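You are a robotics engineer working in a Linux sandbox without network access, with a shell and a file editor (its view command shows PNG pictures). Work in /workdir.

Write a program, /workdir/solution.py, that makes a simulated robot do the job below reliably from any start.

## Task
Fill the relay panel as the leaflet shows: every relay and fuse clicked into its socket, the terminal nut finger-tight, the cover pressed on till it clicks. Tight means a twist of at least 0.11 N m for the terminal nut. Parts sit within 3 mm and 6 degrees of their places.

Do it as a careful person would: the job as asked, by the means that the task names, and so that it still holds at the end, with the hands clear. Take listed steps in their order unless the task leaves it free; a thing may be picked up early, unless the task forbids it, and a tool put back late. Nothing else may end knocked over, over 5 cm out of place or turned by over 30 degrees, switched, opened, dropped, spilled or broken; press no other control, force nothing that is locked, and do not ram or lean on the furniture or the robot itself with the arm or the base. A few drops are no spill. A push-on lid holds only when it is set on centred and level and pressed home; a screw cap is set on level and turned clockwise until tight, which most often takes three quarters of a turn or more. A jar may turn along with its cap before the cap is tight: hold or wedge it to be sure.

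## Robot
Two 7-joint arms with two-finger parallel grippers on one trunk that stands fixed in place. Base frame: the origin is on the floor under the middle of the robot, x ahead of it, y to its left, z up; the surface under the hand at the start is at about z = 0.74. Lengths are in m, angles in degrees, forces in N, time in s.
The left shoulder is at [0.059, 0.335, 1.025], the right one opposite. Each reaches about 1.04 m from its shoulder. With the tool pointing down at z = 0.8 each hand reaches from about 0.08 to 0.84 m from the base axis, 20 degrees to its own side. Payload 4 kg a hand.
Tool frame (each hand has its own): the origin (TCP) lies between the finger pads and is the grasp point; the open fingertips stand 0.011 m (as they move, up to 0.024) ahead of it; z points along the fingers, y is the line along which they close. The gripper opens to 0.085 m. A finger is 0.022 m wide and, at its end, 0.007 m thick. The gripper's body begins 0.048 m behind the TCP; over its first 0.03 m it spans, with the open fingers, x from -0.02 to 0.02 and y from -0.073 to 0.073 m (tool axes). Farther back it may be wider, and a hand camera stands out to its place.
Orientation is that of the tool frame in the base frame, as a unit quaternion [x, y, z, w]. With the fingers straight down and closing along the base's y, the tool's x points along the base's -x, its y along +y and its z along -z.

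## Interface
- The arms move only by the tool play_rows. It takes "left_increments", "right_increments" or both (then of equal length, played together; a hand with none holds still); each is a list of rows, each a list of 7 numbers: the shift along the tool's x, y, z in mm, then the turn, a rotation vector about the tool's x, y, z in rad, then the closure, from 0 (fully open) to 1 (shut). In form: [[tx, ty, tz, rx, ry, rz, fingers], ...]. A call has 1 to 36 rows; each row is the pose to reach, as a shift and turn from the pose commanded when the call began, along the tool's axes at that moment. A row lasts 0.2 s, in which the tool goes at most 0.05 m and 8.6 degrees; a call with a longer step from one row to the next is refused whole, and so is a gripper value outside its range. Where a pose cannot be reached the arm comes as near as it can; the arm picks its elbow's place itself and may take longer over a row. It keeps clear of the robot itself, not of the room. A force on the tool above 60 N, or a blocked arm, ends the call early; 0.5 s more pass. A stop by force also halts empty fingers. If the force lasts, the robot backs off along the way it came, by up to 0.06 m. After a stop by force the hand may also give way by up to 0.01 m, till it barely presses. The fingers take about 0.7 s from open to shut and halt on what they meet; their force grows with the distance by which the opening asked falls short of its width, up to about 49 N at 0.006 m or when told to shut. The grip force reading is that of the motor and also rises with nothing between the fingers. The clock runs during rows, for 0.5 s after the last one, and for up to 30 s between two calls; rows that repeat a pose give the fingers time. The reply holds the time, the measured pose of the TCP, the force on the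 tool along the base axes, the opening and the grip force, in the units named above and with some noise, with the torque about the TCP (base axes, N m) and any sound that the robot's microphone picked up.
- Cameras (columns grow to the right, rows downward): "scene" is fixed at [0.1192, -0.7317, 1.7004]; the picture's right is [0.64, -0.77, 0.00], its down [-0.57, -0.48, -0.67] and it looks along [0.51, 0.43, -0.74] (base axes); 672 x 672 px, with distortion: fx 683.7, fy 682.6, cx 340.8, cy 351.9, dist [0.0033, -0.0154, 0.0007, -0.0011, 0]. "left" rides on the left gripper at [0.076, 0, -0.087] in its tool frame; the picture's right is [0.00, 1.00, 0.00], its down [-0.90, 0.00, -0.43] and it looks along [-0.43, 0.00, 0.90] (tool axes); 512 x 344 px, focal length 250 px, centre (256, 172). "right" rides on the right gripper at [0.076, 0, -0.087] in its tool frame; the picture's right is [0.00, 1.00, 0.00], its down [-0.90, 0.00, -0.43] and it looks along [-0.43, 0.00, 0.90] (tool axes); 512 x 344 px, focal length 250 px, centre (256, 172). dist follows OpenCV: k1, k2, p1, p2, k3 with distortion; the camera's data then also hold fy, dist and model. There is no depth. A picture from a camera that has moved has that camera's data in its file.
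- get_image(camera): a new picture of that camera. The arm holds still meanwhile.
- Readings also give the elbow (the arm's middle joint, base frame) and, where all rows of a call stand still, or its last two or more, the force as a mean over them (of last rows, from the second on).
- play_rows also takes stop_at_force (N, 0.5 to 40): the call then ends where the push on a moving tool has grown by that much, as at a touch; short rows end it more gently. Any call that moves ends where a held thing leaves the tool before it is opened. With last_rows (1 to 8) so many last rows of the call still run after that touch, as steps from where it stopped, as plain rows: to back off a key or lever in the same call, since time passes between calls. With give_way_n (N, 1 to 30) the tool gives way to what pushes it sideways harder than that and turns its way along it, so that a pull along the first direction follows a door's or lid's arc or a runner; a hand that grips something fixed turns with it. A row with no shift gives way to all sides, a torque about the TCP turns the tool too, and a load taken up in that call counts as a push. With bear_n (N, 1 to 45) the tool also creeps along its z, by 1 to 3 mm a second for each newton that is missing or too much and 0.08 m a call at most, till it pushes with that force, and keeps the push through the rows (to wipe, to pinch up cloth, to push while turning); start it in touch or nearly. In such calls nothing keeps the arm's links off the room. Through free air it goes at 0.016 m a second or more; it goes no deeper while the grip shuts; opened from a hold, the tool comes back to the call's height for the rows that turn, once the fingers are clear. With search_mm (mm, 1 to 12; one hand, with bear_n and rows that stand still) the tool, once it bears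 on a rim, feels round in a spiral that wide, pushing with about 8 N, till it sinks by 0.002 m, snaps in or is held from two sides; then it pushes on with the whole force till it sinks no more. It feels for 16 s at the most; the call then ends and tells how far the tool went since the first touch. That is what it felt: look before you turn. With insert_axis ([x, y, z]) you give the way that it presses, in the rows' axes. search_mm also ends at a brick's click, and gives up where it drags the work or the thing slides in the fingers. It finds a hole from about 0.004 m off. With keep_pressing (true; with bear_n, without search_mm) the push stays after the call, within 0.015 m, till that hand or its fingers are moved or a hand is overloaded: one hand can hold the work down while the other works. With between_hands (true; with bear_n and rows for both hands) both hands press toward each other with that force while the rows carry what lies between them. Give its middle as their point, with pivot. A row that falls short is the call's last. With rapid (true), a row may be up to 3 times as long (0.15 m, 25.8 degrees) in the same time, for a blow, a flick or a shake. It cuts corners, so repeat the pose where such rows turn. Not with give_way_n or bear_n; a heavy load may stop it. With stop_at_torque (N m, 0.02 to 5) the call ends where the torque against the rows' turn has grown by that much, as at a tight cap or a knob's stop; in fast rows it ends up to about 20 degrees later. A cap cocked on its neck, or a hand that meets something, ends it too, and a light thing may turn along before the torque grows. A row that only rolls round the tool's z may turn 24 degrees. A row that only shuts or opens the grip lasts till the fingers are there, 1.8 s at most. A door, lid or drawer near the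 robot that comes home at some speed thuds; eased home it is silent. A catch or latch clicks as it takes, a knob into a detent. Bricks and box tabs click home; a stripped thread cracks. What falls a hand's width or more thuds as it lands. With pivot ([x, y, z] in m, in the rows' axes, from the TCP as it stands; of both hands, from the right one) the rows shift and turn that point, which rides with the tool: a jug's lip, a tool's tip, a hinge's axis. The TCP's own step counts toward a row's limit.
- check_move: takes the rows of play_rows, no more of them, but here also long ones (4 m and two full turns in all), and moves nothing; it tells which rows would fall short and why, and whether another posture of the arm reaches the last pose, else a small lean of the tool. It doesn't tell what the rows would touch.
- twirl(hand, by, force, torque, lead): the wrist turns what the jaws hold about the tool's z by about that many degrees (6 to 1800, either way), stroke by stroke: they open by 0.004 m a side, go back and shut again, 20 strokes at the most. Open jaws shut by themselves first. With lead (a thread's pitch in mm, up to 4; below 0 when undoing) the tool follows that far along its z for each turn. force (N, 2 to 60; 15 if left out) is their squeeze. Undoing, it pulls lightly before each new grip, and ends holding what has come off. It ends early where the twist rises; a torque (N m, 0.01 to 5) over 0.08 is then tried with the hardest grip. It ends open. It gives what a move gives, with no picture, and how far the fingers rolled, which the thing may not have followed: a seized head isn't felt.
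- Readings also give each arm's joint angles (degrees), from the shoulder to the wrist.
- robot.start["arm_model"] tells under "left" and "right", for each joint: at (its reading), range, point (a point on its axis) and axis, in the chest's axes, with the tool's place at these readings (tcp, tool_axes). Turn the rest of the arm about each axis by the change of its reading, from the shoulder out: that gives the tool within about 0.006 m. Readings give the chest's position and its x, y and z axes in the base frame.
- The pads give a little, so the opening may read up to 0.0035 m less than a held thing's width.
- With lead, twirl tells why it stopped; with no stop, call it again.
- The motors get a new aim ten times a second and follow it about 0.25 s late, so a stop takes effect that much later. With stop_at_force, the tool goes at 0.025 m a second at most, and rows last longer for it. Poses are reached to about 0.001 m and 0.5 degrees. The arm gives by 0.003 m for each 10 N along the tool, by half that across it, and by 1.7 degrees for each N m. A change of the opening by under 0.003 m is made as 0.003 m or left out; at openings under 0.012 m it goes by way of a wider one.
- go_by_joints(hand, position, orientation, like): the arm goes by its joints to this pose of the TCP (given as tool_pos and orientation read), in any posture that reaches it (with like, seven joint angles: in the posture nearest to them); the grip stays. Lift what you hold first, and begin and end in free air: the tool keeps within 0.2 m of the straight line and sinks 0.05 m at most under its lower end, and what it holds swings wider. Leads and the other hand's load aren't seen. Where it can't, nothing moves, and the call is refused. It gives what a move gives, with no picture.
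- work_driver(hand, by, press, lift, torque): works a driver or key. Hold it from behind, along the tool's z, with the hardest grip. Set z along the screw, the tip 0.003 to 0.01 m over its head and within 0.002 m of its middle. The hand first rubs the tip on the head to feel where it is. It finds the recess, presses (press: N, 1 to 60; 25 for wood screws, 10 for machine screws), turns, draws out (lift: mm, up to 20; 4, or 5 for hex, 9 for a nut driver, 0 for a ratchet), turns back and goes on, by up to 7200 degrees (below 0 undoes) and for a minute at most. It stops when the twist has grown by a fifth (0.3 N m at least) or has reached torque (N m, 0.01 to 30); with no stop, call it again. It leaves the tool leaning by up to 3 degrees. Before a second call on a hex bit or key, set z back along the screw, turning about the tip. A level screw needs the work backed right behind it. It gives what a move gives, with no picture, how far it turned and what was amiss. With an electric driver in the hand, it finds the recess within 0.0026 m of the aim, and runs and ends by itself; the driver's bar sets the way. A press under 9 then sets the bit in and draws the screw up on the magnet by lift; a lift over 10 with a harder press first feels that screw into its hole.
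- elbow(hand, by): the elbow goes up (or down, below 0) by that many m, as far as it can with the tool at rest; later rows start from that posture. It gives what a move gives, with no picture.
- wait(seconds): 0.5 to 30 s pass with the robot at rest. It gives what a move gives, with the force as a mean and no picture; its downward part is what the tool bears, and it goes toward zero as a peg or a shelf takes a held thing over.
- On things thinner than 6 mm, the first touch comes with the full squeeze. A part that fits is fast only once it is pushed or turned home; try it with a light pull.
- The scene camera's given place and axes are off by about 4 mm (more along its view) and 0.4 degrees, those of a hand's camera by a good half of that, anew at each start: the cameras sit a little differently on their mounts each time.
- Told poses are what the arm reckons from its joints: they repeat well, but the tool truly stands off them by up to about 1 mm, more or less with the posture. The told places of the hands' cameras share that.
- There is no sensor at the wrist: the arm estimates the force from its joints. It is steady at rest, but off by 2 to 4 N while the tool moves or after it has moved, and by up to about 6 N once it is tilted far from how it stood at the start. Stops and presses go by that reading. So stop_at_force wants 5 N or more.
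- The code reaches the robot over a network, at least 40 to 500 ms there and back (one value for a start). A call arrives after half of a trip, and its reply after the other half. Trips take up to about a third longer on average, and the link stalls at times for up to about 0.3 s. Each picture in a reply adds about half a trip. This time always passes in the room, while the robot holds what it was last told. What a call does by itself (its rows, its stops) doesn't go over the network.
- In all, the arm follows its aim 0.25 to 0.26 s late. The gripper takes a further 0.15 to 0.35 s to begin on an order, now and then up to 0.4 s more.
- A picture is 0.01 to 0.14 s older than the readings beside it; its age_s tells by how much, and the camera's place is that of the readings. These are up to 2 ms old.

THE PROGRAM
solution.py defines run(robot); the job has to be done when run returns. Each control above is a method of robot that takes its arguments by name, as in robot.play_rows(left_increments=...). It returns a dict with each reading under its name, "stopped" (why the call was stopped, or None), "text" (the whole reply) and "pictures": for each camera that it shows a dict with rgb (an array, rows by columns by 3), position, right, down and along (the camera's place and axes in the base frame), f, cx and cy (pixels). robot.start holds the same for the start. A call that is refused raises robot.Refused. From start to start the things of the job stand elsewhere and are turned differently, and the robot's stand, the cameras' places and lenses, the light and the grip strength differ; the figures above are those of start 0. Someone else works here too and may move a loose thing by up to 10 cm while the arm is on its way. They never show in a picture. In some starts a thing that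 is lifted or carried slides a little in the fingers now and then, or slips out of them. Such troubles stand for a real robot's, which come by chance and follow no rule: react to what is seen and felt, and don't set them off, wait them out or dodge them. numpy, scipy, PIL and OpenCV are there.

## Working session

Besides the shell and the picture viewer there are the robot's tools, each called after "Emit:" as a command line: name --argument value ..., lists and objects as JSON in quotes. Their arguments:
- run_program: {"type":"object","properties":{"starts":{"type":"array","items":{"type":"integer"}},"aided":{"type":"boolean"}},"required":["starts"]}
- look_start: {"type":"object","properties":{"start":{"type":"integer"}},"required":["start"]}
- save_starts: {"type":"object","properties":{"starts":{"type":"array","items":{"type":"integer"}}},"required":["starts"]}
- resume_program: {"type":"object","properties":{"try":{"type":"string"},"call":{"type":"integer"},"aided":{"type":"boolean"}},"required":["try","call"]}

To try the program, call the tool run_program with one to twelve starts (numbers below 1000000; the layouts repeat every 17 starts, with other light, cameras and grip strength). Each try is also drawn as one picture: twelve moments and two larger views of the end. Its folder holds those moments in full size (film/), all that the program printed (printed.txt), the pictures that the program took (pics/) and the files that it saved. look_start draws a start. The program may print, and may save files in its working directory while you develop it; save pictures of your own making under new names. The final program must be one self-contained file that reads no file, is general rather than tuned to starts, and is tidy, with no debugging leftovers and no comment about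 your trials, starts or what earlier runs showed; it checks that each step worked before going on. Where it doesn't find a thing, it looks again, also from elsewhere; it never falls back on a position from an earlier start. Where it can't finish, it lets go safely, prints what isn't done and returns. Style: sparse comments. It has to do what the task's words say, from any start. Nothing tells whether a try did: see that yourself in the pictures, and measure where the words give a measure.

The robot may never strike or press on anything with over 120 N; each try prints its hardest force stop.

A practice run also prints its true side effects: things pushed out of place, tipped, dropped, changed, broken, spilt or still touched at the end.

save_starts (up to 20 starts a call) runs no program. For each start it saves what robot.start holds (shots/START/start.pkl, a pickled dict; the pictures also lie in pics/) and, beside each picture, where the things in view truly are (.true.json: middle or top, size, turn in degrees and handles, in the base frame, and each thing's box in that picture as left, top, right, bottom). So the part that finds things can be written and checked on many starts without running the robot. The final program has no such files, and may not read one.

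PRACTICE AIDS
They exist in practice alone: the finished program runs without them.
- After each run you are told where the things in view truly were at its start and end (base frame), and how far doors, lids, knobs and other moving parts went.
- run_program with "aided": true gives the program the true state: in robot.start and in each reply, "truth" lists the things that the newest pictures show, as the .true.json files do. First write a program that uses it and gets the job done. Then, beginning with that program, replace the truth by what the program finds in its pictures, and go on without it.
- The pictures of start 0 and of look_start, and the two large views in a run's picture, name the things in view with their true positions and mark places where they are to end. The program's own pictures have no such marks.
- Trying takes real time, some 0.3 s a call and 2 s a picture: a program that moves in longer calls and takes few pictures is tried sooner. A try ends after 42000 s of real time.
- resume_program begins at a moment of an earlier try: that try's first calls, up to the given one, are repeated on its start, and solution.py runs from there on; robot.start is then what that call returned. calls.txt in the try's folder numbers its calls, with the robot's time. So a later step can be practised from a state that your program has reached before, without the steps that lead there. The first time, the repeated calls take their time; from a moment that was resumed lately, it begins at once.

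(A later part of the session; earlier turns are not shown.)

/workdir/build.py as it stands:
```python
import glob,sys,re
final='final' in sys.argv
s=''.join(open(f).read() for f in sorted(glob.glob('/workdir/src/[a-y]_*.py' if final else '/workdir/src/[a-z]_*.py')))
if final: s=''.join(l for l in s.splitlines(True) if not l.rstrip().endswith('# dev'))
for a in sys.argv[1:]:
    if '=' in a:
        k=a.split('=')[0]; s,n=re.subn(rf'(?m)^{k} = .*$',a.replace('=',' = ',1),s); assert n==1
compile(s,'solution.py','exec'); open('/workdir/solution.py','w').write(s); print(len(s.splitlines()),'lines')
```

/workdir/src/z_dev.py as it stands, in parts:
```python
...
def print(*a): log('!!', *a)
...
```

Emit:
run_program --starts '[102,103,104,105,106,107,108,109,110,111,112,113]' --aided false

```text
start 102: the program ran to its end; ended at 2091 s after 928 calls; force stops 0; side effects: none; picture: runs/025_start102/film.png
truly, at the start (base frame, m): grey panel relay middle [0.786, 0.255, 0.754], turned -151.0 degrees; black panel relay middle [0.662, -0.042, 0.757], turned -90.0 degrees; purple panel relay middle [0.441, -0.132, 0.754], turned -14.0 degrees; black panel relay middle [0.735, -0.028, 0.754], turned 83.0 degrees; grey panel relay middle [0.496, -0.269, 0.754], turned 67.0 degrees; green thirty amp fuse middle [0.599, 0.233, 0.75], turned 144.0 degrees; blue sixty amp fuse middle [0.412, 0.004, 0.744], turned -109.0 degrees; yellow twenty amp fuse middle [0.337, 0.069, 0.744], turned 70.0 degrees; red fifty amp fuse middle [0.744, 0.116, 0.744], turned -66.0 degrees; orange forty amp fuse middle [0.6, 0.291, 0.744], turned -126.0 degrees; red fifty amp fuse middle [0.511, 0.035, 0.748], turned 38.0 degrees; yellow twenty amp fuse middle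 [0.742, 0.043, 0.744], turned -41.0 degrees; orange forty amp fuse middle [0.507, 0.257, 0.744], turned -105.0 degrees; green thirty amp fuse middle [0.46, -0.04, 0.744], turned -160.0 degrees; blue sixty amp fuse middle [0.442, 0.134, 0.744], turned 96.0 degrees; terminal nut middle [0.439, -0.379, 0.749], turned 174.0 degrees
truly, at the end (base frame, m): grey panel relay middle [0.666, -0.103, 0.79], turned 90.0 degrees; black panel relay middle [0.666, -0.241, 0.79], turned 90.0 degrees; purple panel relay middle [0.666, -0.196, 0.79], turned 90.0 degrees; black panel relay middle [0.666, -0.149, 0.79], turned 90.0 degrees; grey panel relay middle [0.666, -0.287, 0.79], turned 90.0 degrees; green thirty amp fuse middle [0.573, -0.104, 0.788], turned -90.0 degrees; blue sixty amp fuse middle [0.612, -0.287, 0.788], turned 90.0 degrees; yellow twenty amp fuse middle [0.612, -0.149, 0.788], turned 90.0 degrees; red fifty amp fuse middle [0.612, -0.103, 0.788], turned 90.0 degrees; orange forty amp fuse middle [0.573, -0.287, 0.788], turned 90.0 degrees; red fifty amp fuse middle [0.573, -0.241, 0.788], turned 90.0 degrees; yellow twenty amp fuse middle [0.573, -0.195, 0.788], turned 90.0 degrees; orange forty amp fuse middle [0.612, -0.195, 0.788], turned 90.0 degrees; green thirty amp fuse middle [0.612, -0.241, 0.788], turned 90.0 degrees; blue sixty amp fuse middle [0.573, -0.149, 0.788], turned 90.0 degrees; terminal nut middle [0.592, -0.322, 0.794], turned -180.0 degrees
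Setback: the orange fuse has slid in the fingers.
Setback: the fingers did not get the blue fuse (opening 0 mm).
Setback: the green fuse has slid in the fingers.
Setback: the yellow fuse has slid in the fingers.
Setback: the red fuse has slid in the fingers.
All parts are in, the nut is tight and the cover is on.

start 103: the program ran to its end; ended at 1969 s after 867 calls; force stops 0; side effects: none; picture: runs/025_start103/film.png
truly, at the start (base frame, m): grey panel relay middle [0.759, 0.407, 0.754], turned -154.0 degrees; black panel relay middle [0.676, 0.57, 0.754], turned -76.0 degrees; purple panel relay middle [0.747, 0.531, 0.754], turned 173.0 degrees; black panel relay middle [0.431, 0.478, 0.754], turned 156.0 degrees; grey panel relay middle [0.721, 0.064, 0.756], turned -97.0 degrees; green thirty amp fuse middle [0.423, 0.066, 0.744], turned 111.0 degrees; blue sixty amp fuse middle [0.578, 0.217, 0.749], turned -48.0 degrees; yellow twenty amp fuse middle [0.503, 0.301, 0.744], turned -66.0 degrees; red fifty amp fuse middle [0.415, 0.197, 0.744], turned -134.0 degrees; orange forty amp fuse middle [0.662, 0.504, 0.744], turned 116.0 degrees; red fifty amp fuse middle [0.383, 0.379, 0.744], turned 72.0 degrees; yellow twenty amp fuse middle [0.73, 0.204, 0.744], turned 104.0 degrees; orange forty amp fuse middle [0.396, 0.137, 0.744], turned 131.0 degrees; green thirty amp fuse middle [0.573, 0.268, 0.765], turned -31.0 degrees; blue sixty amp fuse middle [0.729, 0.15, 0.744], turned 39.0 degrees; terminal nut middle [0.462, -0.128, 0.749], turned -159.0 degrees
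truly, at the end (base frame, m): grey panel relay middle [0.666, -0.038, 0.791], turned 90.0 degrees; black panel relay middle [0.666, 0.1, 0.791], turned 90.0 degrees; purple panel relay middle [0.666, 0.055, 0.79], turned 90.0 degrees; black panel relay middle [0.666, 0.009, 0.79], turned -90.0 degrees; grey panel relay middle [0.666, 0.146, 0.79], turned -90.0 degrees; green thirty amp fuse middle [0.573, 0.146, 0.788], turned 90.0 degrees; blue sixty amp fuse middle [0.612, -0.038, 0.788], turned 90.0 degrees; yellow twenty amp fuse middle [0.612, 0.101, 0.788], turned 90.0 degrees; red fifty amp fuse middle [0.612, 0.146, 0.788], turned 90.0 degrees; orange forty amp fuse middle [0.573, -0.037, 0.788], turned -90.0 degrees; red fifty amp fuse middle [0.573, 0.009, 0.788], turned -90.0 degrees; yellow twenty amp fuse middle [0.573, 0.055, 0.788], turned -90.0 degrees; orange forty amp fuse middle [0.612, 0.055, 0.788], turned -90.0 degrees; green thirty amp fuse middle [0.612, 0.008, 0.788], turned -90.0 degrees; blue sixty amp fuse middle [0.573, 0.101, 0.788], turned -90.0 degrees; terminal nut middle [0.592, -0.072, 0.794], turned 179.0 degrees
Setback: the black relay slipped out of the left hand.
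All parts are in, the nut is tight and the cover is on.

start 104: the program ran to its end; ended at 2590 s after 997 calls; force stops 0; side effects: none; picture: runs/025_start104/film.png
truly, at the start (base frame, m): grey panel relay middle [0.375, 0.297, 0.754], turned -74.0 degrees; black panel relay middle [0.507, 0.121, 0.757], turned 178.0 degrees; purple panel relay middle [0.807, 0.237, 0.754], turned -14.0 degrees; black panel relay middle [0.389, 0.037, 0.754], turned 143.0 degrees; grey panel relay middle [0.476, 0.027, 0.754], turned -117.0 degrees; green thirty amp fuse middle [0.705, 0.242, 0.751], turned 38.0 degrees; blue sixty amp fuse middle [0.766, 0.175, 0.744], turned 119.0 degrees; yellow twenty amp fuse middle [0.438, 0.279, 0.744], turned -41.0 degrees; red fifty amp fuse middle [0.403, -0.123, 0.744], turned 36.0 degrees; orange forty amp fuse middle [0.472, -0.11, 0.744], turned 53.0 degrees; red fifty amp fuse middle [0.421, 0.373, 0.744], turned 97.0 degrees; yellow twenty amp fuse middle [0.605, 0.354, 0.744], turned 4.0 degrees; orange forty amp fuse middle [0.759, 0.084, 0.744], turned -120.0 degrees; green thirty amp fuse middle [0.37, 0.142, 0.744], turned 56.0 degrees; blue sixty amp fuse middle [0.763, -0.06, 0.744], turned 53.0 degrees; terminal nut middle [0.451, -0.423, 0.749], turned 17.0 degrees
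truly, at the end (base frame, m): grey panel relay middle [0.666, -0.188, 0.79], turned 90.0 degrees; black panel relay middle [0.666, -0.142, 0.79], turned -90.0 degrees; purple panel relay middle [0.666, -0.096, 0.791], turned 90.0 degrees; black panel relay middle [0.666, -0.05, 0.79], turned 90.0 degrees; grey panel relay middle [0.666, -0.004, 0.79], turned 90.0 degrees; green thirty amp fuse middle [0.573, -0.003, 0.788], turned -90.0 degrees; blue sixty amp fuse middle [0.573, -0.05, 0.788], turned -90.0 degrees; yellow twenty amp fuse middle [0.573, -0.096, 0.788], turned 90.0 degrees; red fifty amp fuse middle [0.573, -0.142, 0.788], turned 90.0 degrees; orange forty amp fuse middle [0.612, -0.096, 0.788], turned 90.0 degrees; red fifty amp fuse middle [0.612, -0.003, 0.788], turned 90.0 degrees; yellow twenty amp fuse middle [0.612, -0.049, 0.788], turned 90.0 degrees; orange forty amp fuse middle [0.573, -0.187, 0.788], turned 90.0 degrees; green thirty amp fuse middle [0.612, -0.141, 0.788], turned 90.0 degrees; blue sixty amp fuse middle [0.612, -0.188, 0.788], turned -90.0 degrees; terminal nut middle [0.592, -0.222, 0.794], turned 46.0 degrees
Setback: the fingers did not get the black relay (opening 0 mm).
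Setback: the black relay slipped out of the left hand.
Setback: the blue fuse slipped out of the left hand.
Setback: the blue fuse slipped out of the left hand.
Setback: the cover slipped out of the right hand.
Setback: the cover slipped out of the right hand.
All parts are in, the nut is tight and the cover is on.

start 105: the program ran to its end; ended at 2119 s after 868 calls; force stops 0; side effects: none; picture: runs/025_start105/film.png
truly, at the start (base frame, m): grey panel relay middle [0.623, 0.182, 0.762], turned 178.0 degrees; black panel relay middle [0.623, 0.009, 0.758], turned -102.0 degrees; purple panel relay middle [0.747, -0.127, 0.754], turned -79.0 degrees; black panel relay middle [0.571, 0.006, 0.758], turned 84.0 degrees; grey panel relay middle [0.442, -0.049, 0.754], turned -119.0 degrees; green thirty amp fuse middle [0.513, 0.038, 0.749], turned -136.0 degrees; blue sixty amp fuse middle [0.772, 0.34, 0.744], turned -44.0 degrees; yellow twenty amp fuse middle [0.7, 0.055, 0.749], turned -113.0 degrees; red fifty amp fuse middle [0.55, 0.217, 0.763], turned 1.0 degrees; orange forty amp fuse middle [0.511, -0.091, 0.744], turned -79.0 degrees; red fifty amp fuse middle [0.38, 0.025, 0.744], turned 127.0 degrees; yellow twenty amp fuse middle [0.6, 0.383, 0.744], turned 87.0 degrees; orange forty amp fuse middle [0.414, 0.184, 0.744], turned -178.0 degrees; green thirty amp fuse middle [0.46, 0.089, 0.744], turned 71.0 degrees; blue sixty amp fuse middle [0.494, 0.188, 0.744], turned -132.0 degrees; terminal nut middle [0.468, -0.243, 0.749], turned 80.0 degrees
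truly, at the end (base frame, m): grey panel relay middle [0.666, -0.054, 0.79], turned 90.0 degrees; black panel relay middle [0.666, -0.191, 0.79], turned -90.0 degrees; purple panel relay middle [0.666, -0.146, 0.79], turned 90.0 degrees; black panel relay middle [0.666, -0.1, 0.79], turned 90.0 degrees; grey panel relay middle [0.666, -0.237, 0.79], turned 90.0 degrees; green thirty amp fuse middle [0.573, -0.054, 0.788], turned -90.0 degrees; blue sixty amp fuse middle [0.573, -0.099, 0.788], turned 90.0 degrees; yellow twenty amp fuse middle [0.573, -0.145, 0.788], turned 90.0 degrees; red fifty amp fuse middle [0.573, -0.191, 0.788], turned 90.0 degrees; orange forty amp fuse middle [0.573, -0.238, 0.788], turned 90.0 degrees; red fifty amp fuse middle [0.612, -0.053, 0.788], turned 90.0 degrees; yellow twenty amp fuse middle [0.612, -0.1, 0.788], turned 90.0 degrees; orange forty amp fuse middle [0.612, -0.145, 0.788], turned 90.0 degrees; green thirty amp fuse middle [0.612, -0.191, 0.788], turned 90.0 degrees; blue sixty amp fuse middle [0.612, -0.238, 0.789], turned 90.0 degrees; terminal nut middle [0.592, -0.272, 0.794], turned 91.0 degrees
Setback: the fingers did not get the grey relay (opening 0 mm).
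All parts are in, the nut is tight and the cover is on.

start 106: the program ran to its end; ended at 2154 s after 995 calls; force stops 0; side effects: none; picture: runs/025_start106/film.png
truly, at the start (base frame, m): grey panel relay middle [0.737, -0.126, 0.754], turned -22.0 degrees; black panel relay middle [0.661, 0.242, 0.754], turned -162.0 degrees; purple panel relay middle [0.722, 0.152, 0.759], turned -26.0 degrees; black panel relay middle [0.678, 0.298, 0.754], turned -169.0 degrees; grey panel relay middle [0.444, 0.098, 0.754], turned 136.0 degrees; green thirty amp fuse middle [0.839, 0.119, 0.744], turned -74.0 degrees; blue sixty amp fuse middle [0.732, 0.009, 0.744], turned 117.0 degrees; yellow twenty amp fuse middle [0.731, -0.065, 0.744], turned 119.0 degrees; red fifty amp fuse middle [0.506, -0.152, 0.744], turned 99.0 degrees; orange forty amp fuse middle [0.343, -0.08, 0.744], turned -98.0 degrees; red fifty amp fuse middle [0.727, -0.218, 0.744], turned 177.0 degrees; yellow twenty amp fuse middle [0.397, 0.262, 0.744], turned 46.0 degrees; orange forty amp fuse middle [0.499, -0.058, 0.744], turned 41.0 degrees; green thirty amp fuse middle [0.473, 0.018, 0.744], turned 134.0 degrees; blue sixty amp fuse middle [0.875, 0.057, 0.744], turned -40.0 degrees; terminal nut middle [0.462, -0.164, 0.749], turned 46.0 degrees
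truly, at the end (base frame, m): grey panel relay middle [0.666, -0.287, 0.791], turned 90.0 degrees; black panel relay middle [0.666, -0.149, 0.791], turned 90.0 degrees; purple panel relay middle [0.666, -0.196, 0.79], turned 90.0 degrees; black panel relay middle [0.667, -0.241, 0.791], turned 90.0 degrees; grey panel relay middle [0.666, -0.103, 0.791], turned 90.0 degrees; green thirty amp fuse middle [0.573, -0.103, 0.788], turned 90.0 degrees; blue sixty amp fuse middle [0.612, -0.287, 0.788], turned 90.0 degrees; yellow twenty amp fuse middle [0.573, -0.196, 0.788], turned 90.0 degrees; red fifty amp fuse middle [0.612, -0.104, 0.788], turned 90.0 degrees; orange forty amp fuse middle [0.612, -0.195, 0.788], turned 90.0 degrees; red fifty amp fuse middle [0.573, -0.242, 0.788], turned 90.0 degrees; yellow twenty amp fuse middle [0.612, -0.149, 0.788], turned 90.0 degrees; orange forty amp fuse middle [0.573, -0.287, 0.788], turned 90.0 degrees; green thirty amp fuse middle [0.612, -0.241, 0.788], turned 90.0 degrees; blue sixty amp fuse middle [0.573, -0.15, 0.788], turned -90.0 degrees; terminal nut middle [0.592, -0.322, 0.794], turned 47.0 degrees
Setback: the right arm finds no clear way.
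Setback: the right arm finds no clear way.
Setback: the right arm finds no clear way.
Setback: the red fuse has slid in the fingers.
All parts are in, the nut is tight and the cover is on.

start 107: the program ran to its end; ended at 3220 s after 1083 calls; force stops 0; side effects: none; picture: runs/025_start107/film.png
truly, at the start (base frame, m): grey panel relay middle [0.501, 0.177, 0.754], turned -164.0 degrees; black panel relay middle [0.506, 0.304, 0.754], turned 77.0 degrees; purple panel relay middle [0.371, 0.042, 0.754], turned 77.0 degrees; black panel relay middle [0.745, 0.132, 0.754], turned -88.0 degrees; grey panel relay middle [0.388, 0.327, 0.754], turned 145.0 degrees; green thirty amp fuse middle [0.451, 0.393, 0.744], turned 126.0 degrees; blue sixty amp fuse middle [0.417, 0.158, 0.744], turned 5.0 degrees; yellow twenty amp fuse middle [0.765, 0.19, 0.744], turned -84.0 degrees; red fifty amp fuse middle [0.35, 0.179, 0.744], turned -178.0 degrees; orange forty amp fuse middle [0.469, 0.069, 0.744], turned -173.0 degrees; red fifty amp fuse middle [0.588, 0.459, 0.744], turned 111.0 degrees; yellow twenty amp fuse middle [0.485, 0.469, 0.744], turned 69.0 degrees; orange forty amp fuse middle [0.752, 0.375, 0.744], turned 98.0 degrees; green thirty amp fuse middle [0.47, 0.13, 0.744], turned 91.0 degrees; blue sixty amp fuse middle [0.598, 0.17, 0.747], turned -5.0 degrees; terminal nut middle [0.456, -0.092, 0.749], turned -131.0 degrees
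truly, at the end (base frame, m): grey panel relay middle [0.666, 0.096, 0.79], turned -90.0 degrees; black panel relay middle [0.666, -0.041, 0.79], turned 90.0 degrees; purple panel relay middle [0.666, 0.005, 0.791], turned 90.0 degrees; black panel relay middle [0.666, 0.051, 0.79], turned 90.0 degrees; grey panel relay middle [0.666, -0.088, 0.791], turned 90.0 degrees; green thirty amp fuse middle [0.573, 0.097, 0.788], turned -90.0 degrees; blue sixty amp fuse middle [0.612, -0.087, 0.788], turned 90.0 degrees; yellow twenty amp fuse middle [0.612, 0.051, 0.788], turned -90.0 degrees; red fifty amp fuse middle [0.612, 0.096, 0.788], turned 90.0 degrees; orange forty amp fuse middle [0.573, -0.088, 0.789], turned 90.0 degrees; red fifty amp fuse middle [0.573, -0.041, 0.788], turned 90.0 degrees; yellow twenty amp fuse middle [0.573, 0.005, 0.788], turned 90.0 degrees; orange forty amp fuse middle [0.612, 0.005, 0.788], turned 90.0 degrees; green thirty amp fuse middle [0.612, -0.042, 0.788], turned 90.0 degrees; blue sixty amp fuse middle [0.573, 0.051, 0.788], turned -90.0 degrees; terminal nut middle [0.592, -0.122, 0.794], turned 90.0 degrees
Setback: the black relay has slid in the fingers.
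Setback: the blue fuse has slid in the fingers.
Setback: the nut did not run down its thread.
Setback: the cover has slid in the fingers.
All parts are in, the nut is tight and the cover is on.

start 108: the program ran to its end; ended at 2284 s after 1136 calls; force stops 0; side effects: none; picture: runs/025_start108/film.png
truly, at the start (base frame, m): grey panel relay middle [0.677, 0.334, 0.758], turned 89.0 degrees; black panel relay middle [0.626, 0.343, 0.754], turned -160.0 degrees; purple panel relay middle [0.473, 0.013, 0.754], turned 78.0 degrees; black panel relay middle [0.396, 0.167, 0.754], turned 122.0 degrees; grey panel relay middle [0.574, 0.062, 0.754], turned 85.0 degrees; green thirty amp fuse middle [0.826, 0.276, 0.744], turned -96.0 degrees; blue sixty amp fuse middle [0.705, 0.201, 0.749], turned -146.0 degrees; yellow twenty amp fuse middle [0.472, 0.185, 0.744], turned 49.0 degrees; red fifty amp fuse middle [0.761, 0.019, 0.744], turned -117.0 degrees; orange forty amp fuse middle [0.59, 0.356, 0.744], turned -113.0 degrees; red fifty amp fuse middle [0.753, -0.136, 0.744], turned 16.0 degrees; yellow twenty amp fuse middle [0.661, 0.409, 0.744], turned -28.0 degrees; orange forty amp fuse middle [0.645, 0.057, 0.744], turned -109.0 degrees; green thirty amp fuse middle [0.448, 0.238, 0.744], turned -87.0 degrees; blue sixty amp fuse middle [0.371, 0.026, 0.744], turned 67.0 degrees; terminal nut middle [0.512, -0.214, 0.749], turned 33.0 degrees
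truly, at the end (base frame, m): grey panel relay middle [0.666, -0.188, 0.79], turned -90.0 degrees; black panel relay middle [0.666, -0.141, 0.79], turned -90.0 degrees; purple panel relay middle [0.666, -0.096, 0.79], turned 90.0 degrees; black panel relay middle [0.666, -0.049, 0.791], turned -90.0 degrees; grey panel relay middle [0.666, -0.004, 0.79], turned 90.0 degrees; green thirty amp fuse middle [0.573, -0.003, 0.788], turned 90.0 degrees; blue sixty amp fuse middle [0.573, -0.05, 0.788], turned 90.0 degrees; yellow twenty amp fuse middle [0.612, -0.05, 0.788], turned 90.0 degrees; red fifty amp fuse middle [0.612, -0.004, 0.788], turned 90.0 degrees; orange forty amp fuse middle [0.612, -0.096, 0.788], turned 90.0 degrees; red fifty amp fuse middle [0.573, -0.142, 0.788], turned 90.0 degrees; yellow twenty amp fuse middle [0.573, -0.096, 0.788], turned -90.0 degrees; orange forty amp fuse middle [0.573, -0.188, 0.788], turned -90.0 degrees; green thirty amp fuse middle [0.612, -0.142, 0.788], turned -90.0 degrees; blue sixty amp fuse middle [0.612, -0.188, 0.788], turned 90.0 degrees; terminal nut middle [0.592, -0.222, 0.794], turned -45.0 degrees
Setback: the fingers did not get the grey relay (opening 30 mm).
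Setback: the yellow fuse has slid in the fingers.
Setback: the green fuse has slid in the fingers.
Setback: the yellow fuse has slid in the fingers.
Setback: a pose is out of the right arm's reach.
Setback: a pose is out of the right arm's reach.
Setback: the red fuse is not where it was seen.
Setback: the red fuse is not where it was seen.
Setback: no red fuse is to be seen.
Setback: the orange fuse has slid in the fingers.
Setback: the fingers did not get the red fuse (opening 0 mm).
Setback: the red fuse has slid in the fingers.
All parts are in, the nut is tight and the cover is on.

start 109: the program ran to its end; ended at 2059 s after 877 calls; force stops 0; side effects: none; picture: runs/025_start109/film.png
truly, at the start (base frame, m): grey panel relay middle [0.671, 0.371, 0.754], turned 59.0 degrees; black panel relay middle [0.525, 0.376, 0.754], turned -28.0 degrees; purple panel relay middle [0.732, 0.098, 0.754], turned 111.0 degrees; black panel relay middle [0.509, 0.152, 0.758], turned 164.0 degrees; grey panel relay middle [0.764, 0.312, 0.754], turned -74.0 degrees; green thirty amp fuse middle [0.866, 0.172, 0.744], turned 48.0 degrees; blue sixty amp fuse middle [0.361, 0.112, 0.744], turned -122.0 degrees; yellow twenty amp fuse middle [0.701, 0.173, 0.75], turned 104.0 degrees; red fifty amp fuse middle [0.505, -0.089, 0.744], turned -71.0 degrees; orange forty amp fuse middle [0.696, 0.232, 0.751], turned -94.0 degrees; red fifty amp fuse middle [0.76, -0.044, 0.744], turned -115.0 degrees; yellow twenty amp fuse middle [0.466, 0.291, 0.744], turned -154.0 degrees; orange forty amp fuse middle [0.428, -0.015, 0.744], turned -86.0 degrees; green thirty amp fuse middle [0.759, 0.201, 0.744], turned 66.0 degrees; blue sixty amp fuse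 middle [0.476, -0.008, 0.744], turned 132.0 degrees; terminal nut middle [0.744, -0.26, 0.749], turned 151.0 degrees
truly, at the end (base frame, m): grey panel relay middle [0.666, -0.004, 0.79], turned 90.0 degrees; black panel relay middle [0.666, -0.05, 0.79], turned 90.0 degrees; purple panel relay middle [0.666, -0.096, 0.79], turned 90.0 degrees; black panel relay middle [0.666, -0.142, 0.79], turned 90.0 degrees; grey panel relay middle [0.666, -0.188, 0.79], turned 90.0 degrees; green thirty amp fuse middle [0.573, -0.003, 0.788], turned -90.0 degrees; blue sixty amp fuse middle [0.612, -0.188, 0.788], turned 90.0 degrees; yellow twenty amp fuse middle [0.573, -0.096, 0.788], turned 90.0 degrees; red fifty amp fuse middle [0.612, -0.004, 0.788], turned 90.0 degrees; orange forty amp fuse middle [0.573, -0.188, 0.788], turned 90.0 degrees; red fifty amp fuse middle [0.573, -0.142, 0.788], turned 90.0 degrees; yellow twenty amp fuse middle [0.612, -0.05, 0.788], turned 90.0 degrees; orange forty amp fuse middle [0.612, -0.096, 0.788], turned 90.0 degrees; green thirty amp fuse middle [0.612, -0.142, 0.788], turned 90.0 degrees; blue sixty amp fuse middle [0.573, -0.05, 0.788], turned 90.0 degrees; relay panel cover middle [0.62, -0.11, 0.801], turned 90.0 degrees
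All parts are in, the nut is tight and the cover is on.

start 110: the program ran to its end; ended at 1975 s after 846 calls; force stops 0; side effects: none; picture: runs/025_start110/film.png
truly, at the start (base frame, m): grey panel relay middle [0.57, 0.153, 0.757], turned 98.0 degrees; black panel relay middle [0.782, 0.465, 0.754], turned 162.0 degrees; purple panel relay middle [0.725, 0.031, 0.758], turned -6.0 degrees; black panel relay middle [0.751, 0.132, 0.754], turned -50.0 degrees; grey panel relay middle [0.622, 0.283, 0.762], turned -80.0 degrees; green thirty amp fuse middle [0.486, 0.324, 0.744], turned 125.0 degrees; blue sixty amp fuse middle [0.776, 0.269, 0.744], turned -70.0 degrees; yellow twenty amp fuse middle [0.57, 0.33, 0.757], turned 78.0 degrees; red fifty amp fuse middle [0.48, 0.021, 0.744], turned 152.0 degrees; orange forty amp fuse middle [0.487, 0.096, 0.744], turned -60.0 degrees; red fifty amp fuse middle [0.398, 0.367, 0.744], turned -165.0 degrees; yellow twenty amp fuse middle [0.478, 0.423, 0.744], turned -110.0 degrees; orange forty amp fuse middle [0.409, 0.121, 0.744], turned 164.0 degrees; green thirty amp fuse middle [0.353, 0.2, 0.744], turned 141.0 degrees; blue sixty amp fuse middle [0.618, 0.179, 0.752], turned -136.0 degrees; terminal nut middle [0.48, -0.035, 0.749], turned 95.0 degrees
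truly, at the end (base frame, m): grey panel relay middle [0.666, 0.096, 0.791], turned 90.0 degrees; black panel relay middle [0.666, -0.041, 0.79], turned 90.0 degrees; purple panel relay middle [0.666, 0.004, 0.79], turned 90.0 degrees; black panel relay middle [0.666, 0.051, 0.79], turned 90.0 degrees; grey panel relay middle [0.666, -0.088, 0.79], turned 90.0 degrees; green thirty amp fuse middle [0.573, 0.096, 0.788], turned -90.0 degrees; blue sixty amp fuse middle [0.612, -0.087, 0.788], turned 90.0 degrees; yellow twenty amp fuse middle [0.573, 0.004, 0.788], turned 90.0 degrees; red fifty amp fuse middle [0.573, -0.042, 0.788], turned -90.0 degrees; orange forty amp fuse middle [0.612, 0.004, 0.788], turned 90.0 degrees; red fifty amp fuse middle [0.612, 0.096, 0.788], turned -90.0 degrees; yellow twenty amp fuse middle [0.612, 0.05, 0.788], turned -90.0 degrees; orange forty amp fuse middle [0.573, -0.088, 0.788], turned 90.0 degrees; green thirty amp fuse middle [0.612, -0.041, 0.788], turned 90.0 degrees; blue sixty amp fuse middle [0.573, 0.05, 0.788], turned -90.0 degrees; terminal nut middle [0.592, -0.122, 0.794], turned 92.0 degrees
All parts are in, the nut is tight and the cover is on.

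start 111: the program ran to its end; ended at 1989 s after 879 calls; force stops 0; side effects: none; picture: runs/025_start111/film.png
truly, at the start (base frame, m): grey panel relay middle [0.403, 0.063, 0.754], turned 164.0 degrees; black panel relay middle [0.416, 0.248, 0.754], turned -170.0 degrees; purple panel relay middle [0.489, -0.106, 0.754], turned 172.0 degrees; black panel relay middle [0.44, 0.12, 0.754], turned 25.0 degrees; grey panel relay middle [0.514, 0.36, 0.754], turned 147.0 degrees; green thirty amp fuse middle [0.487, 0.163, 0.744], turned 83.0 degrees; blue sixty amp fuse middle [0.522, 0.009, 0.748], turned -97.0 degrees; yellow twenty amp fuse middle [0.404, 0.369, 0.744], turned 87.0 degrees; red fifty amp fuse middle [0.406, -0.132, 0.744], turned 136.0 degrees; orange forty amp fuse middle [0.455, 0.044, 0.744], turned 115.0 degrees; red fifty amp fuse middle [0.684, 0.233, 0.752], turned -166.0 degrees; yellow twenty amp fuse middle [0.623, 0.293, 0.757], turned -81.0 degrees; orange forty amp fuse middle [0.697, 0.141, 0.744], turned 37.0 degrees; green thirty amp fuse middle [0.742, 0.409, 0.748], turned -129.0 degrees; blue sixty amp fuse middle [0.579, 0.194, 0.749], turned 165.0 degrees; terminal nut middle [0.735, -0.213, 0.749], turned 137.0 degrees
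truly, at the end (base frame, m): grey panel relay middle [0.666, -0.137, 0.79], turned 90.0 degrees; black panel relay middle [0.666, 0.0, 0.79], turned -90.0 degrees; purple panel relay middle [0.666, -0.045, 0.79], turned 90.0 degrees; black panel relay middle [0.666, -0.092, 0.79], turned 90.0 degrees; grey panel relay middle [0.666, 0.047, 0.79], turned 90.0 degrees; green thirty amp fuse middle [0.612, -0.091, 0.788], turned 90.0 degrees; blue sixty amp fuse middle [0.612, -0.137, 0.788], turned 90.0 degrees; yellow twenty amp fuse middle [0.612, 0.0, 0.788], turned 90.0 degrees; red fifty amp fuse middle [0.612, 0.046, 0.788], turned 90.0 degrees; orange forty amp fuse middle [0.573, -0.138, 0.788], turned 90.0 degrees; red fifty amp fuse middle [0.573, -0.091, 0.788], turned 90.0 degrees; yellow twenty amp fuse middle [0.573, -0.046, 0.788], turned -90.0 degrees; orange forty amp fuse middle [0.612, -0.046, 0.788], turned 90.0 degrees; green thirty amp fuse middle [0.573, 0.046, 0.788], turned -90.0 degrees; blue sixty amp fuse middle [0.573, 0.001, 0.788], turned -90.0 degrees; relay panel cover middle [0.62, -0.06, 0.801], turned -90.0 degrees
Setback: the black relay has slid in the fingers.
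All parts are in, the nut is tight and the cover is on.

start 112: the program ran to its end; ended at 2104 s after 859 calls; force stops 0; side effects: none; picture: runs/025_start112/film.png
truly, at the start (base frame, m): grey panel relay middle [0.553, 0.063, 0.754], turned -174.0 degrees; black panel relay middle [0.343, 0.043, 0.754], turned 10.0 degrees; purple panel relay middle [0.423, -0.039, 0.754], turned -148.0 degrees; black panel relay middle [0.765, -0.021, 0.754], turned 146.0 degrees; grey panel relay middle [0.443, 0.141, 0.754], turned -97.0 degrees; green thirty amp fuse middle [0.707, 0.247, 0.747], turned -90.0 degrees; blue sixty amp fuse middle [0.405, -0.166, 0.744], turned -47.0 degrees; yellow twenty amp fuse middle [0.783, 0.263, 0.744], turned 61.0 degrees; red fifty amp fuse middle [0.665, 0.054, 0.748], turned -38.0 degrees; orange forty amp fuse middle [0.519, -0.134, 0.748], turned -79.0 degrees; red fifty amp fuse middle [0.774, 0.166, 0.744], turned -78.0 degrees; yellow twenty amp fuse middle [0.598, 0.368, 0.744], turned 104.0 degrees; orange forty amp fuse middle [0.512, 0.162, 0.749], turned -142.0 degrees; green thirty amp fuse middle [0.483, -0.046, 0.744], turned 101.0 degrees; blue sixty amp fuse middle [0.387, 0.241, 0.744], turned 25.0 degrees; terminal nut middle [0.498, -0.307, 0.749], turned -52.0 degrees
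truly, at the end (base frame, m): grey panel relay middle [0.666, -0.187, 0.79], turned 90.0 degrees; black panel relay middle [0.666, -0.049, 0.79], turned -90.0 degrees; purple panel relay middle [0.666, -0.095, 0.791], turned -90.0 degrees; black panel relay middle [0.666, -0.141, 0.79], turned 90.0 degrees; grey panel relay middle [0.666, -0.004, 0.79], turned -90.0 degrees; green thirty amp fuse middle [0.573, -0.003, 0.788], turned 90.0 degrees; blue sixty amp fuse middle [0.573, -0.05, 0.788], turned 90.0 degrees; yellow twenty amp fuse middle [0.573, -0.095, 0.788], turned 90.0 degrees; red fifty amp fuse middle [0.573, -0.141, 0.788], turned 90.0 degrees; orange forty amp fuse middle [0.612, -0.095, 0.788], turned 90.0 degrees; red fifty amp fuse middle [0.612, -0.003, 0.788], turned 90.0 degrees; yellow twenty amp fuse middle [0.612, -0.049, 0.788], turned 90.0 degrees; orange forty amp fuse middle [0.573, -0.187, 0.788], turned 90.0 degrees; green thirty amp fuse middle [0.612, -0.141, 0.788], turned 90.0 degrees; blue sixty amp fuse middle [0.612, -0.187, 0.788], turned 90.0 degrees; terminal nut middle [0.592, -0.222, 0.794], turned -84.0 degrees
Setback: the fingers did not get the black relay (opening 0 mm).
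All parts are in, the nut is tight and the cover is on.

start 113: the program ran to its end; ended at 2271 s after 920 calls; force stops 0; side effects: none; picture: runs/025_start113/film.png
truly, at the start (base frame, m): grey panel relay middle [0.724, 0.06, 0.757], turned -23.0 degrees; black panel relay middle [0.678, 0.44, 0.754], turned 108.0 degrees; purple panel relay middle [0.856, 0.181, 0.754], turned 90.0 degrees; black panel relay middle [0.549, 0.162, 0.757], turned 111.0 degrees; grey panel relay middle [0.367, 0.169, 0.754], turned 88.0 degrees; green thirty amp fuse middle [0.537, 0.532, 0.744], turned -49.0 degrees; blue sixty amp fuse middle [0.449, -0.024, 0.744], turned 71.0 degrees; yellow twenty amp fuse middle [0.468, 0.235, 0.744], turned -94.0 degrees; red fifty amp fuse middle [0.488, -0.088, 0.744], turned 117.0 degrees; orange forty amp fuse middle [0.446, 0.444, 0.744], turned 144.0 degrees; red fifty amp fuse middle [0.711, 0.463, 0.744], turned -120.0 degrees; yellow twenty amp fuse middle [0.771, 0.36, 0.744], turned -143.0 degrees; orange forty amp fuse middle [0.426, 0.127, 0.744], turned 114.0 degrees; green thirty amp fuse middle [0.547, 0.474, 0.744], turned 85.0 degrees; blue sixty amp fuse middle [0.472, 0.048, 0.744], turned 1.0 degrees; terminal nut middle [0.484, 0.108, 0.749], turned -52.0 degrees
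truly, at the end (base frame, m): grey panel relay middle [0.666, -0.088, 0.79], turned 90.0 degrees; black panel relay middle [0.666, 0.051, 0.79], turned 90.0 degrees; purple panel relay middle [0.666, 0.004, 0.79], turned 90.0 degrees; black panel relay middle [0.666, -0.042, 0.791], turned 90.0 degrees; grey panel relay middle [0.666, 0.096, 0.79], turned 90.0 degrees; green thirty amp fuse middle [0.612, -0.042, 0.788], turned -90.0 degrees; blue sixty amp fuse middle [0.573, 0.05, 0.788], turned 90.0 degrees; yellow twenty amp fuse middle [0.612, 0.05, 0.788], turned -90.0 degrees; red fifty amp fuse middle [0.612, 0.096, 0.788], turned 90.0 degrees; orange forty amp fuse middle [0.573, -0.088, 0.788], turned -90.0 degrees; red fifty amp fuse middle [0.573, -0.042, 0.788], turned -90.0 degrees; yellow twenty amp fuse middle [0.573, 0.004, 0.788], turned -90.0 degrees; orange forty amp fuse middle [0.612, 0.004, 0.788], turned -90.0 degrees; green thirty amp fuse middle [0.573, 0.097, 0.788], turned -90.0 degrees; blue sixty amp fuse middle [0.612, -0.088, 0.788], turned 90.0 degrees; terminal nut middle [0.592, -0.122, 0.794], turned -135.0 degrees
Setback: the black relay has slid in the fingers.
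Setback: the yellow fuse has slid in the fingers.
Setback: the orange fuse has slid in the fingers.
Setback: the green fuse has slid in the fingers.
Setback: the yellow fuse has slid in the fingers.
Setback: the red fuse has slid in the fingers.
Setback: the orange fuse has slid in the fingers.
All parts are in, the nut is tight and the cover is on.
```

```bash
cd /workdir; ls runs/025_start104 runs/025_start104/film; tail -8 runs/025_start104/calls.txt | cut -c1-260; grep twirl runs/025_start107/calls.txt | tail -3 | cut -c1-300; tail -2 runs/025_start109/printed.txt
```

```text
runs/025_start104:
calls.txt
film
film.png
pics
printed.txt
solution.py

runs/025_start104/film:
00_0s.png
01_57s.png
02_134s.png
03_234s.png
04_370s.png
05_593s.png
06_904s.png
07_1141s.png
08_1406s.png
09_1730s.png
10_2133s.png
11_2590s.png
986 2568.0 s get_image
987 2569.6 s play_rows
988 2570.9 s play_rows
989 2576.3 s play_rows
990 2580.7 s play_rows
991 2582.5 s play_rows
992 2585.0 s play_rows
993 2589.3 s go_by_joints
1047 3134.7 s twirl
1049 3150.8 s twirl
1051 3163.9 s twirl
All parts are in, the nut is tight and the cover is on.
```

View /workdir/runs/025_start104/film.png

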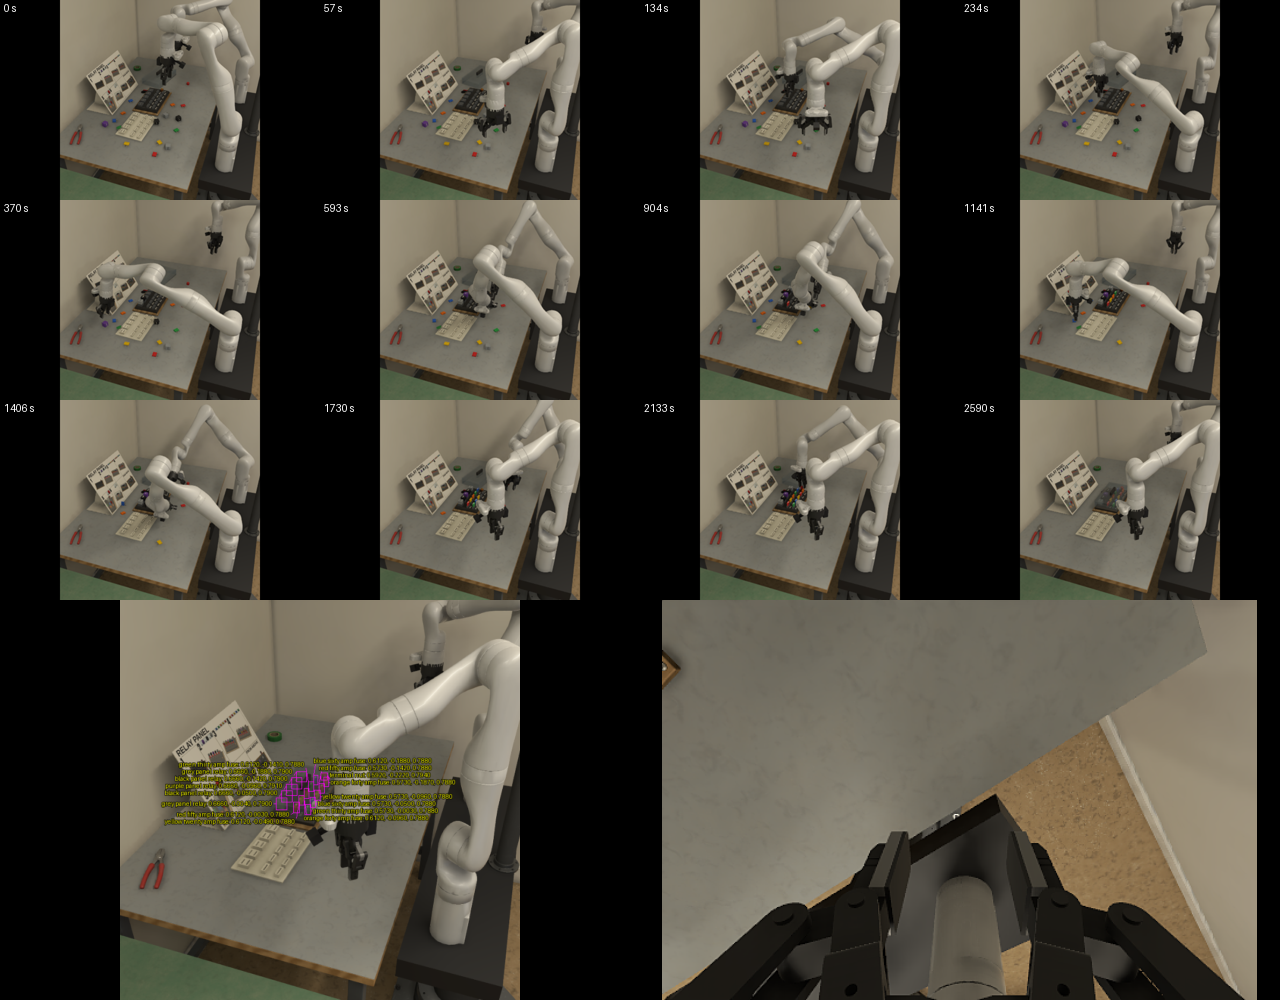

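```bash
cd /workdir && cat > t.py <<'E'
import cv2,glob,numpy as np
ims=[]
for s in range(102,114):
    f=sorted(glob.glob(f'runs/025_start{s}/film/*.png'))[-1]; im=cv2.imread(f)
    h,sat,v=cv2.split(cv2.cvtColor(im,cv2.COLOR_BGR2HSV))
    first=cv2.imread(sorted(glob.glob(f'runs/025_start{s}/film/*.png'))[0])
    m=((h>120)&(h<150)&(sat>45)&(v>35)).astype(np.float32); m=cv2.GaussianBlur(m,(0,0),3); y,x=np.unravel_index(m.argmax(),m.shape)
    c=cv2.getRectSubPix(im,(150,130),(float(x+15),float(y))); c=cv2.resize(c,None,fx=2.4,fy=2.4,interpolation=cv2.INTER_CUBIC)
    c=np.uint8(np.clip(c*1.5,0,255)); cv2.putText(c,str(s),(4,20),0,.7,(0,255,255),2); ims.append(c)
print(im.shape)
cv2.imwrite('o.png',np.vstack([np.hstack(ims[k:k+4]) for k in (0,4,8)]))
E
python t.py
```

```text
(400, 640, 3)
```

View /workdir/o.png

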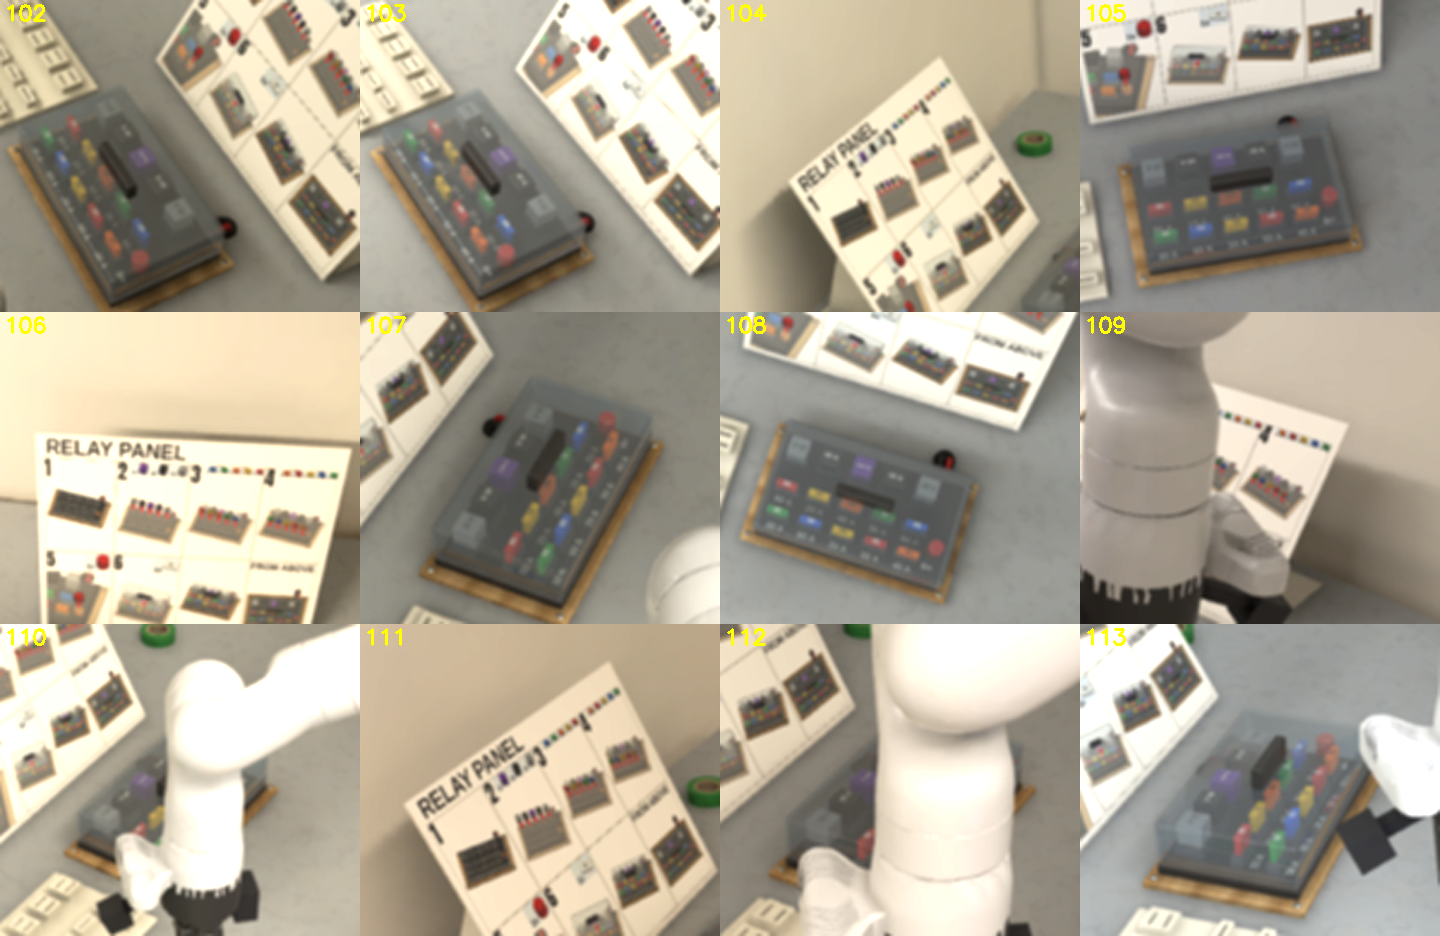

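```bash
cd /workdir && cat > t.py <<'E'
import cv2,glob,numpy as np
top=[]
for s in (104,106,111):
    im=cv2.imread(sorted(glob.glob(f'runs/025_start{s}/film/*.png'))[-1])[110:370,170:450]
    c=cv2.resize(im,(512,476),interpolation=cv2.INTER_CUBIC); c=np.uint8(np.clip(c*1.4,0,255)); cv2.putText(c,str(s),(4,20),0,.7,(0,255,255),2); top.append(c)
bot=[]
for s in (109,111,107):
    P=sorted(glob.glob(f'runs/025_start{s}/pics/*.png'),key=lambda f:int(f.split('/')[-1].split('_')[0])); c=cv2.imread(P[-1]); cv2.putText(c,str(s),(4,20),0,.7,(0,255,255),2); bot.append(c)
cv2.imwrite('o.png',np.vstack([np.hstack(top),np.hstack(bot)]))
E
python t.py; for s in $(seq 102 113); do echo -n "$s:$(grep -c twirl runs/025_start$s/calls.txt) "; done; echo; grep -h "note height=0.0" runs/024_start*/log.txt | cut -c1-80
```

```text
102:49 103:51 104:49 105:50 106:49 107:154 108:49 109:50 110:49 111:49 112:50 113:49 
2110 4495.7   note height=0.0082 depth=0.0078
1815 3572.6   note height=0.0076 depth=0.0078
1581 3500.5   note height=0.0076 depth=0.0078
1669 4167.9   note height=0.0075 depth=0.0078
1658 3724.2   note height=0.0072 depth=0.0077
```

View /workdir/o.png

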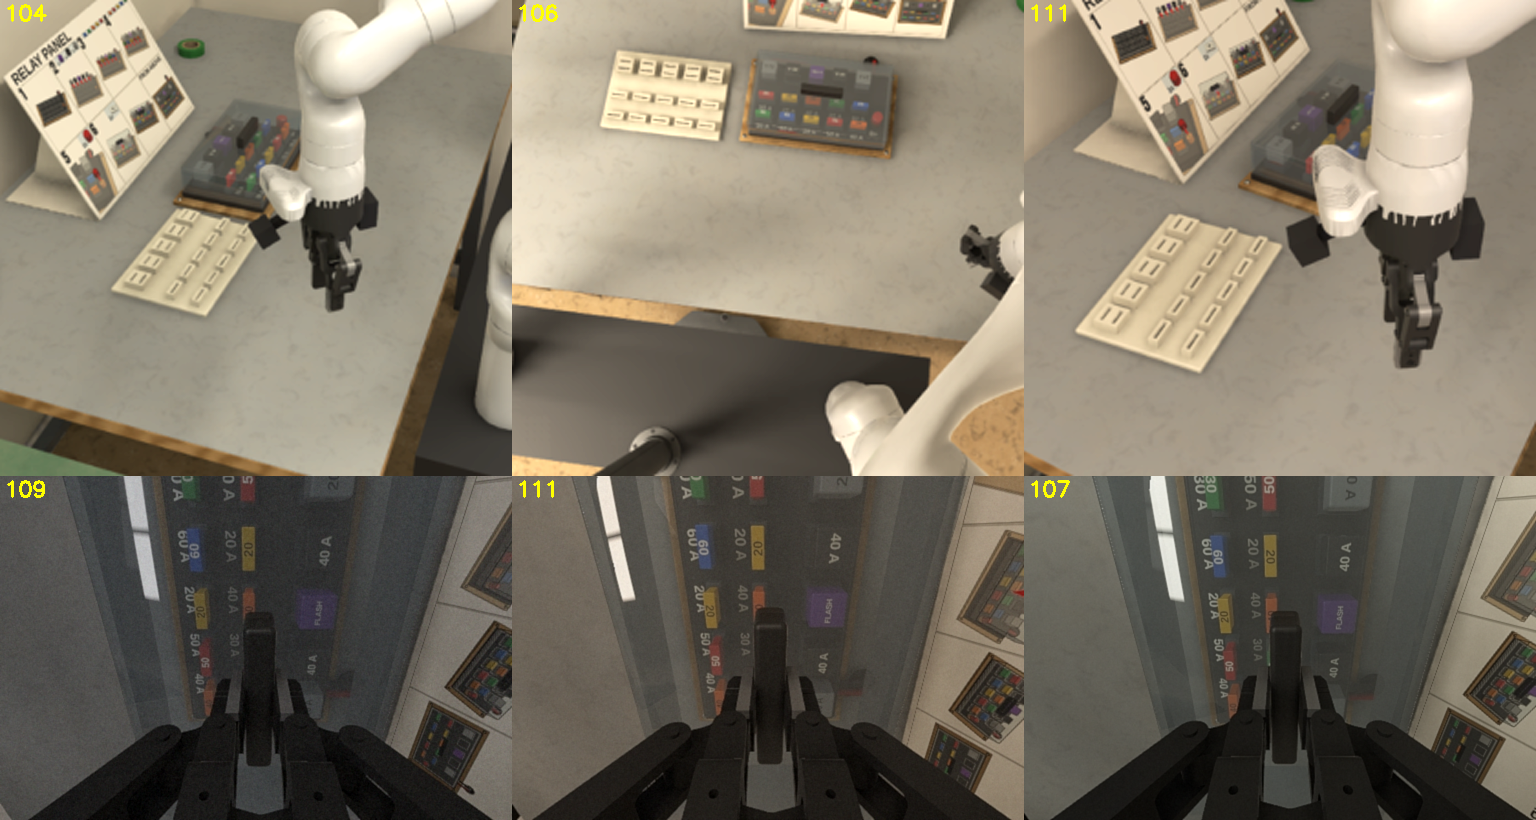

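```bash
cd /workdir && python build.py
```

```text
2357 lines
```

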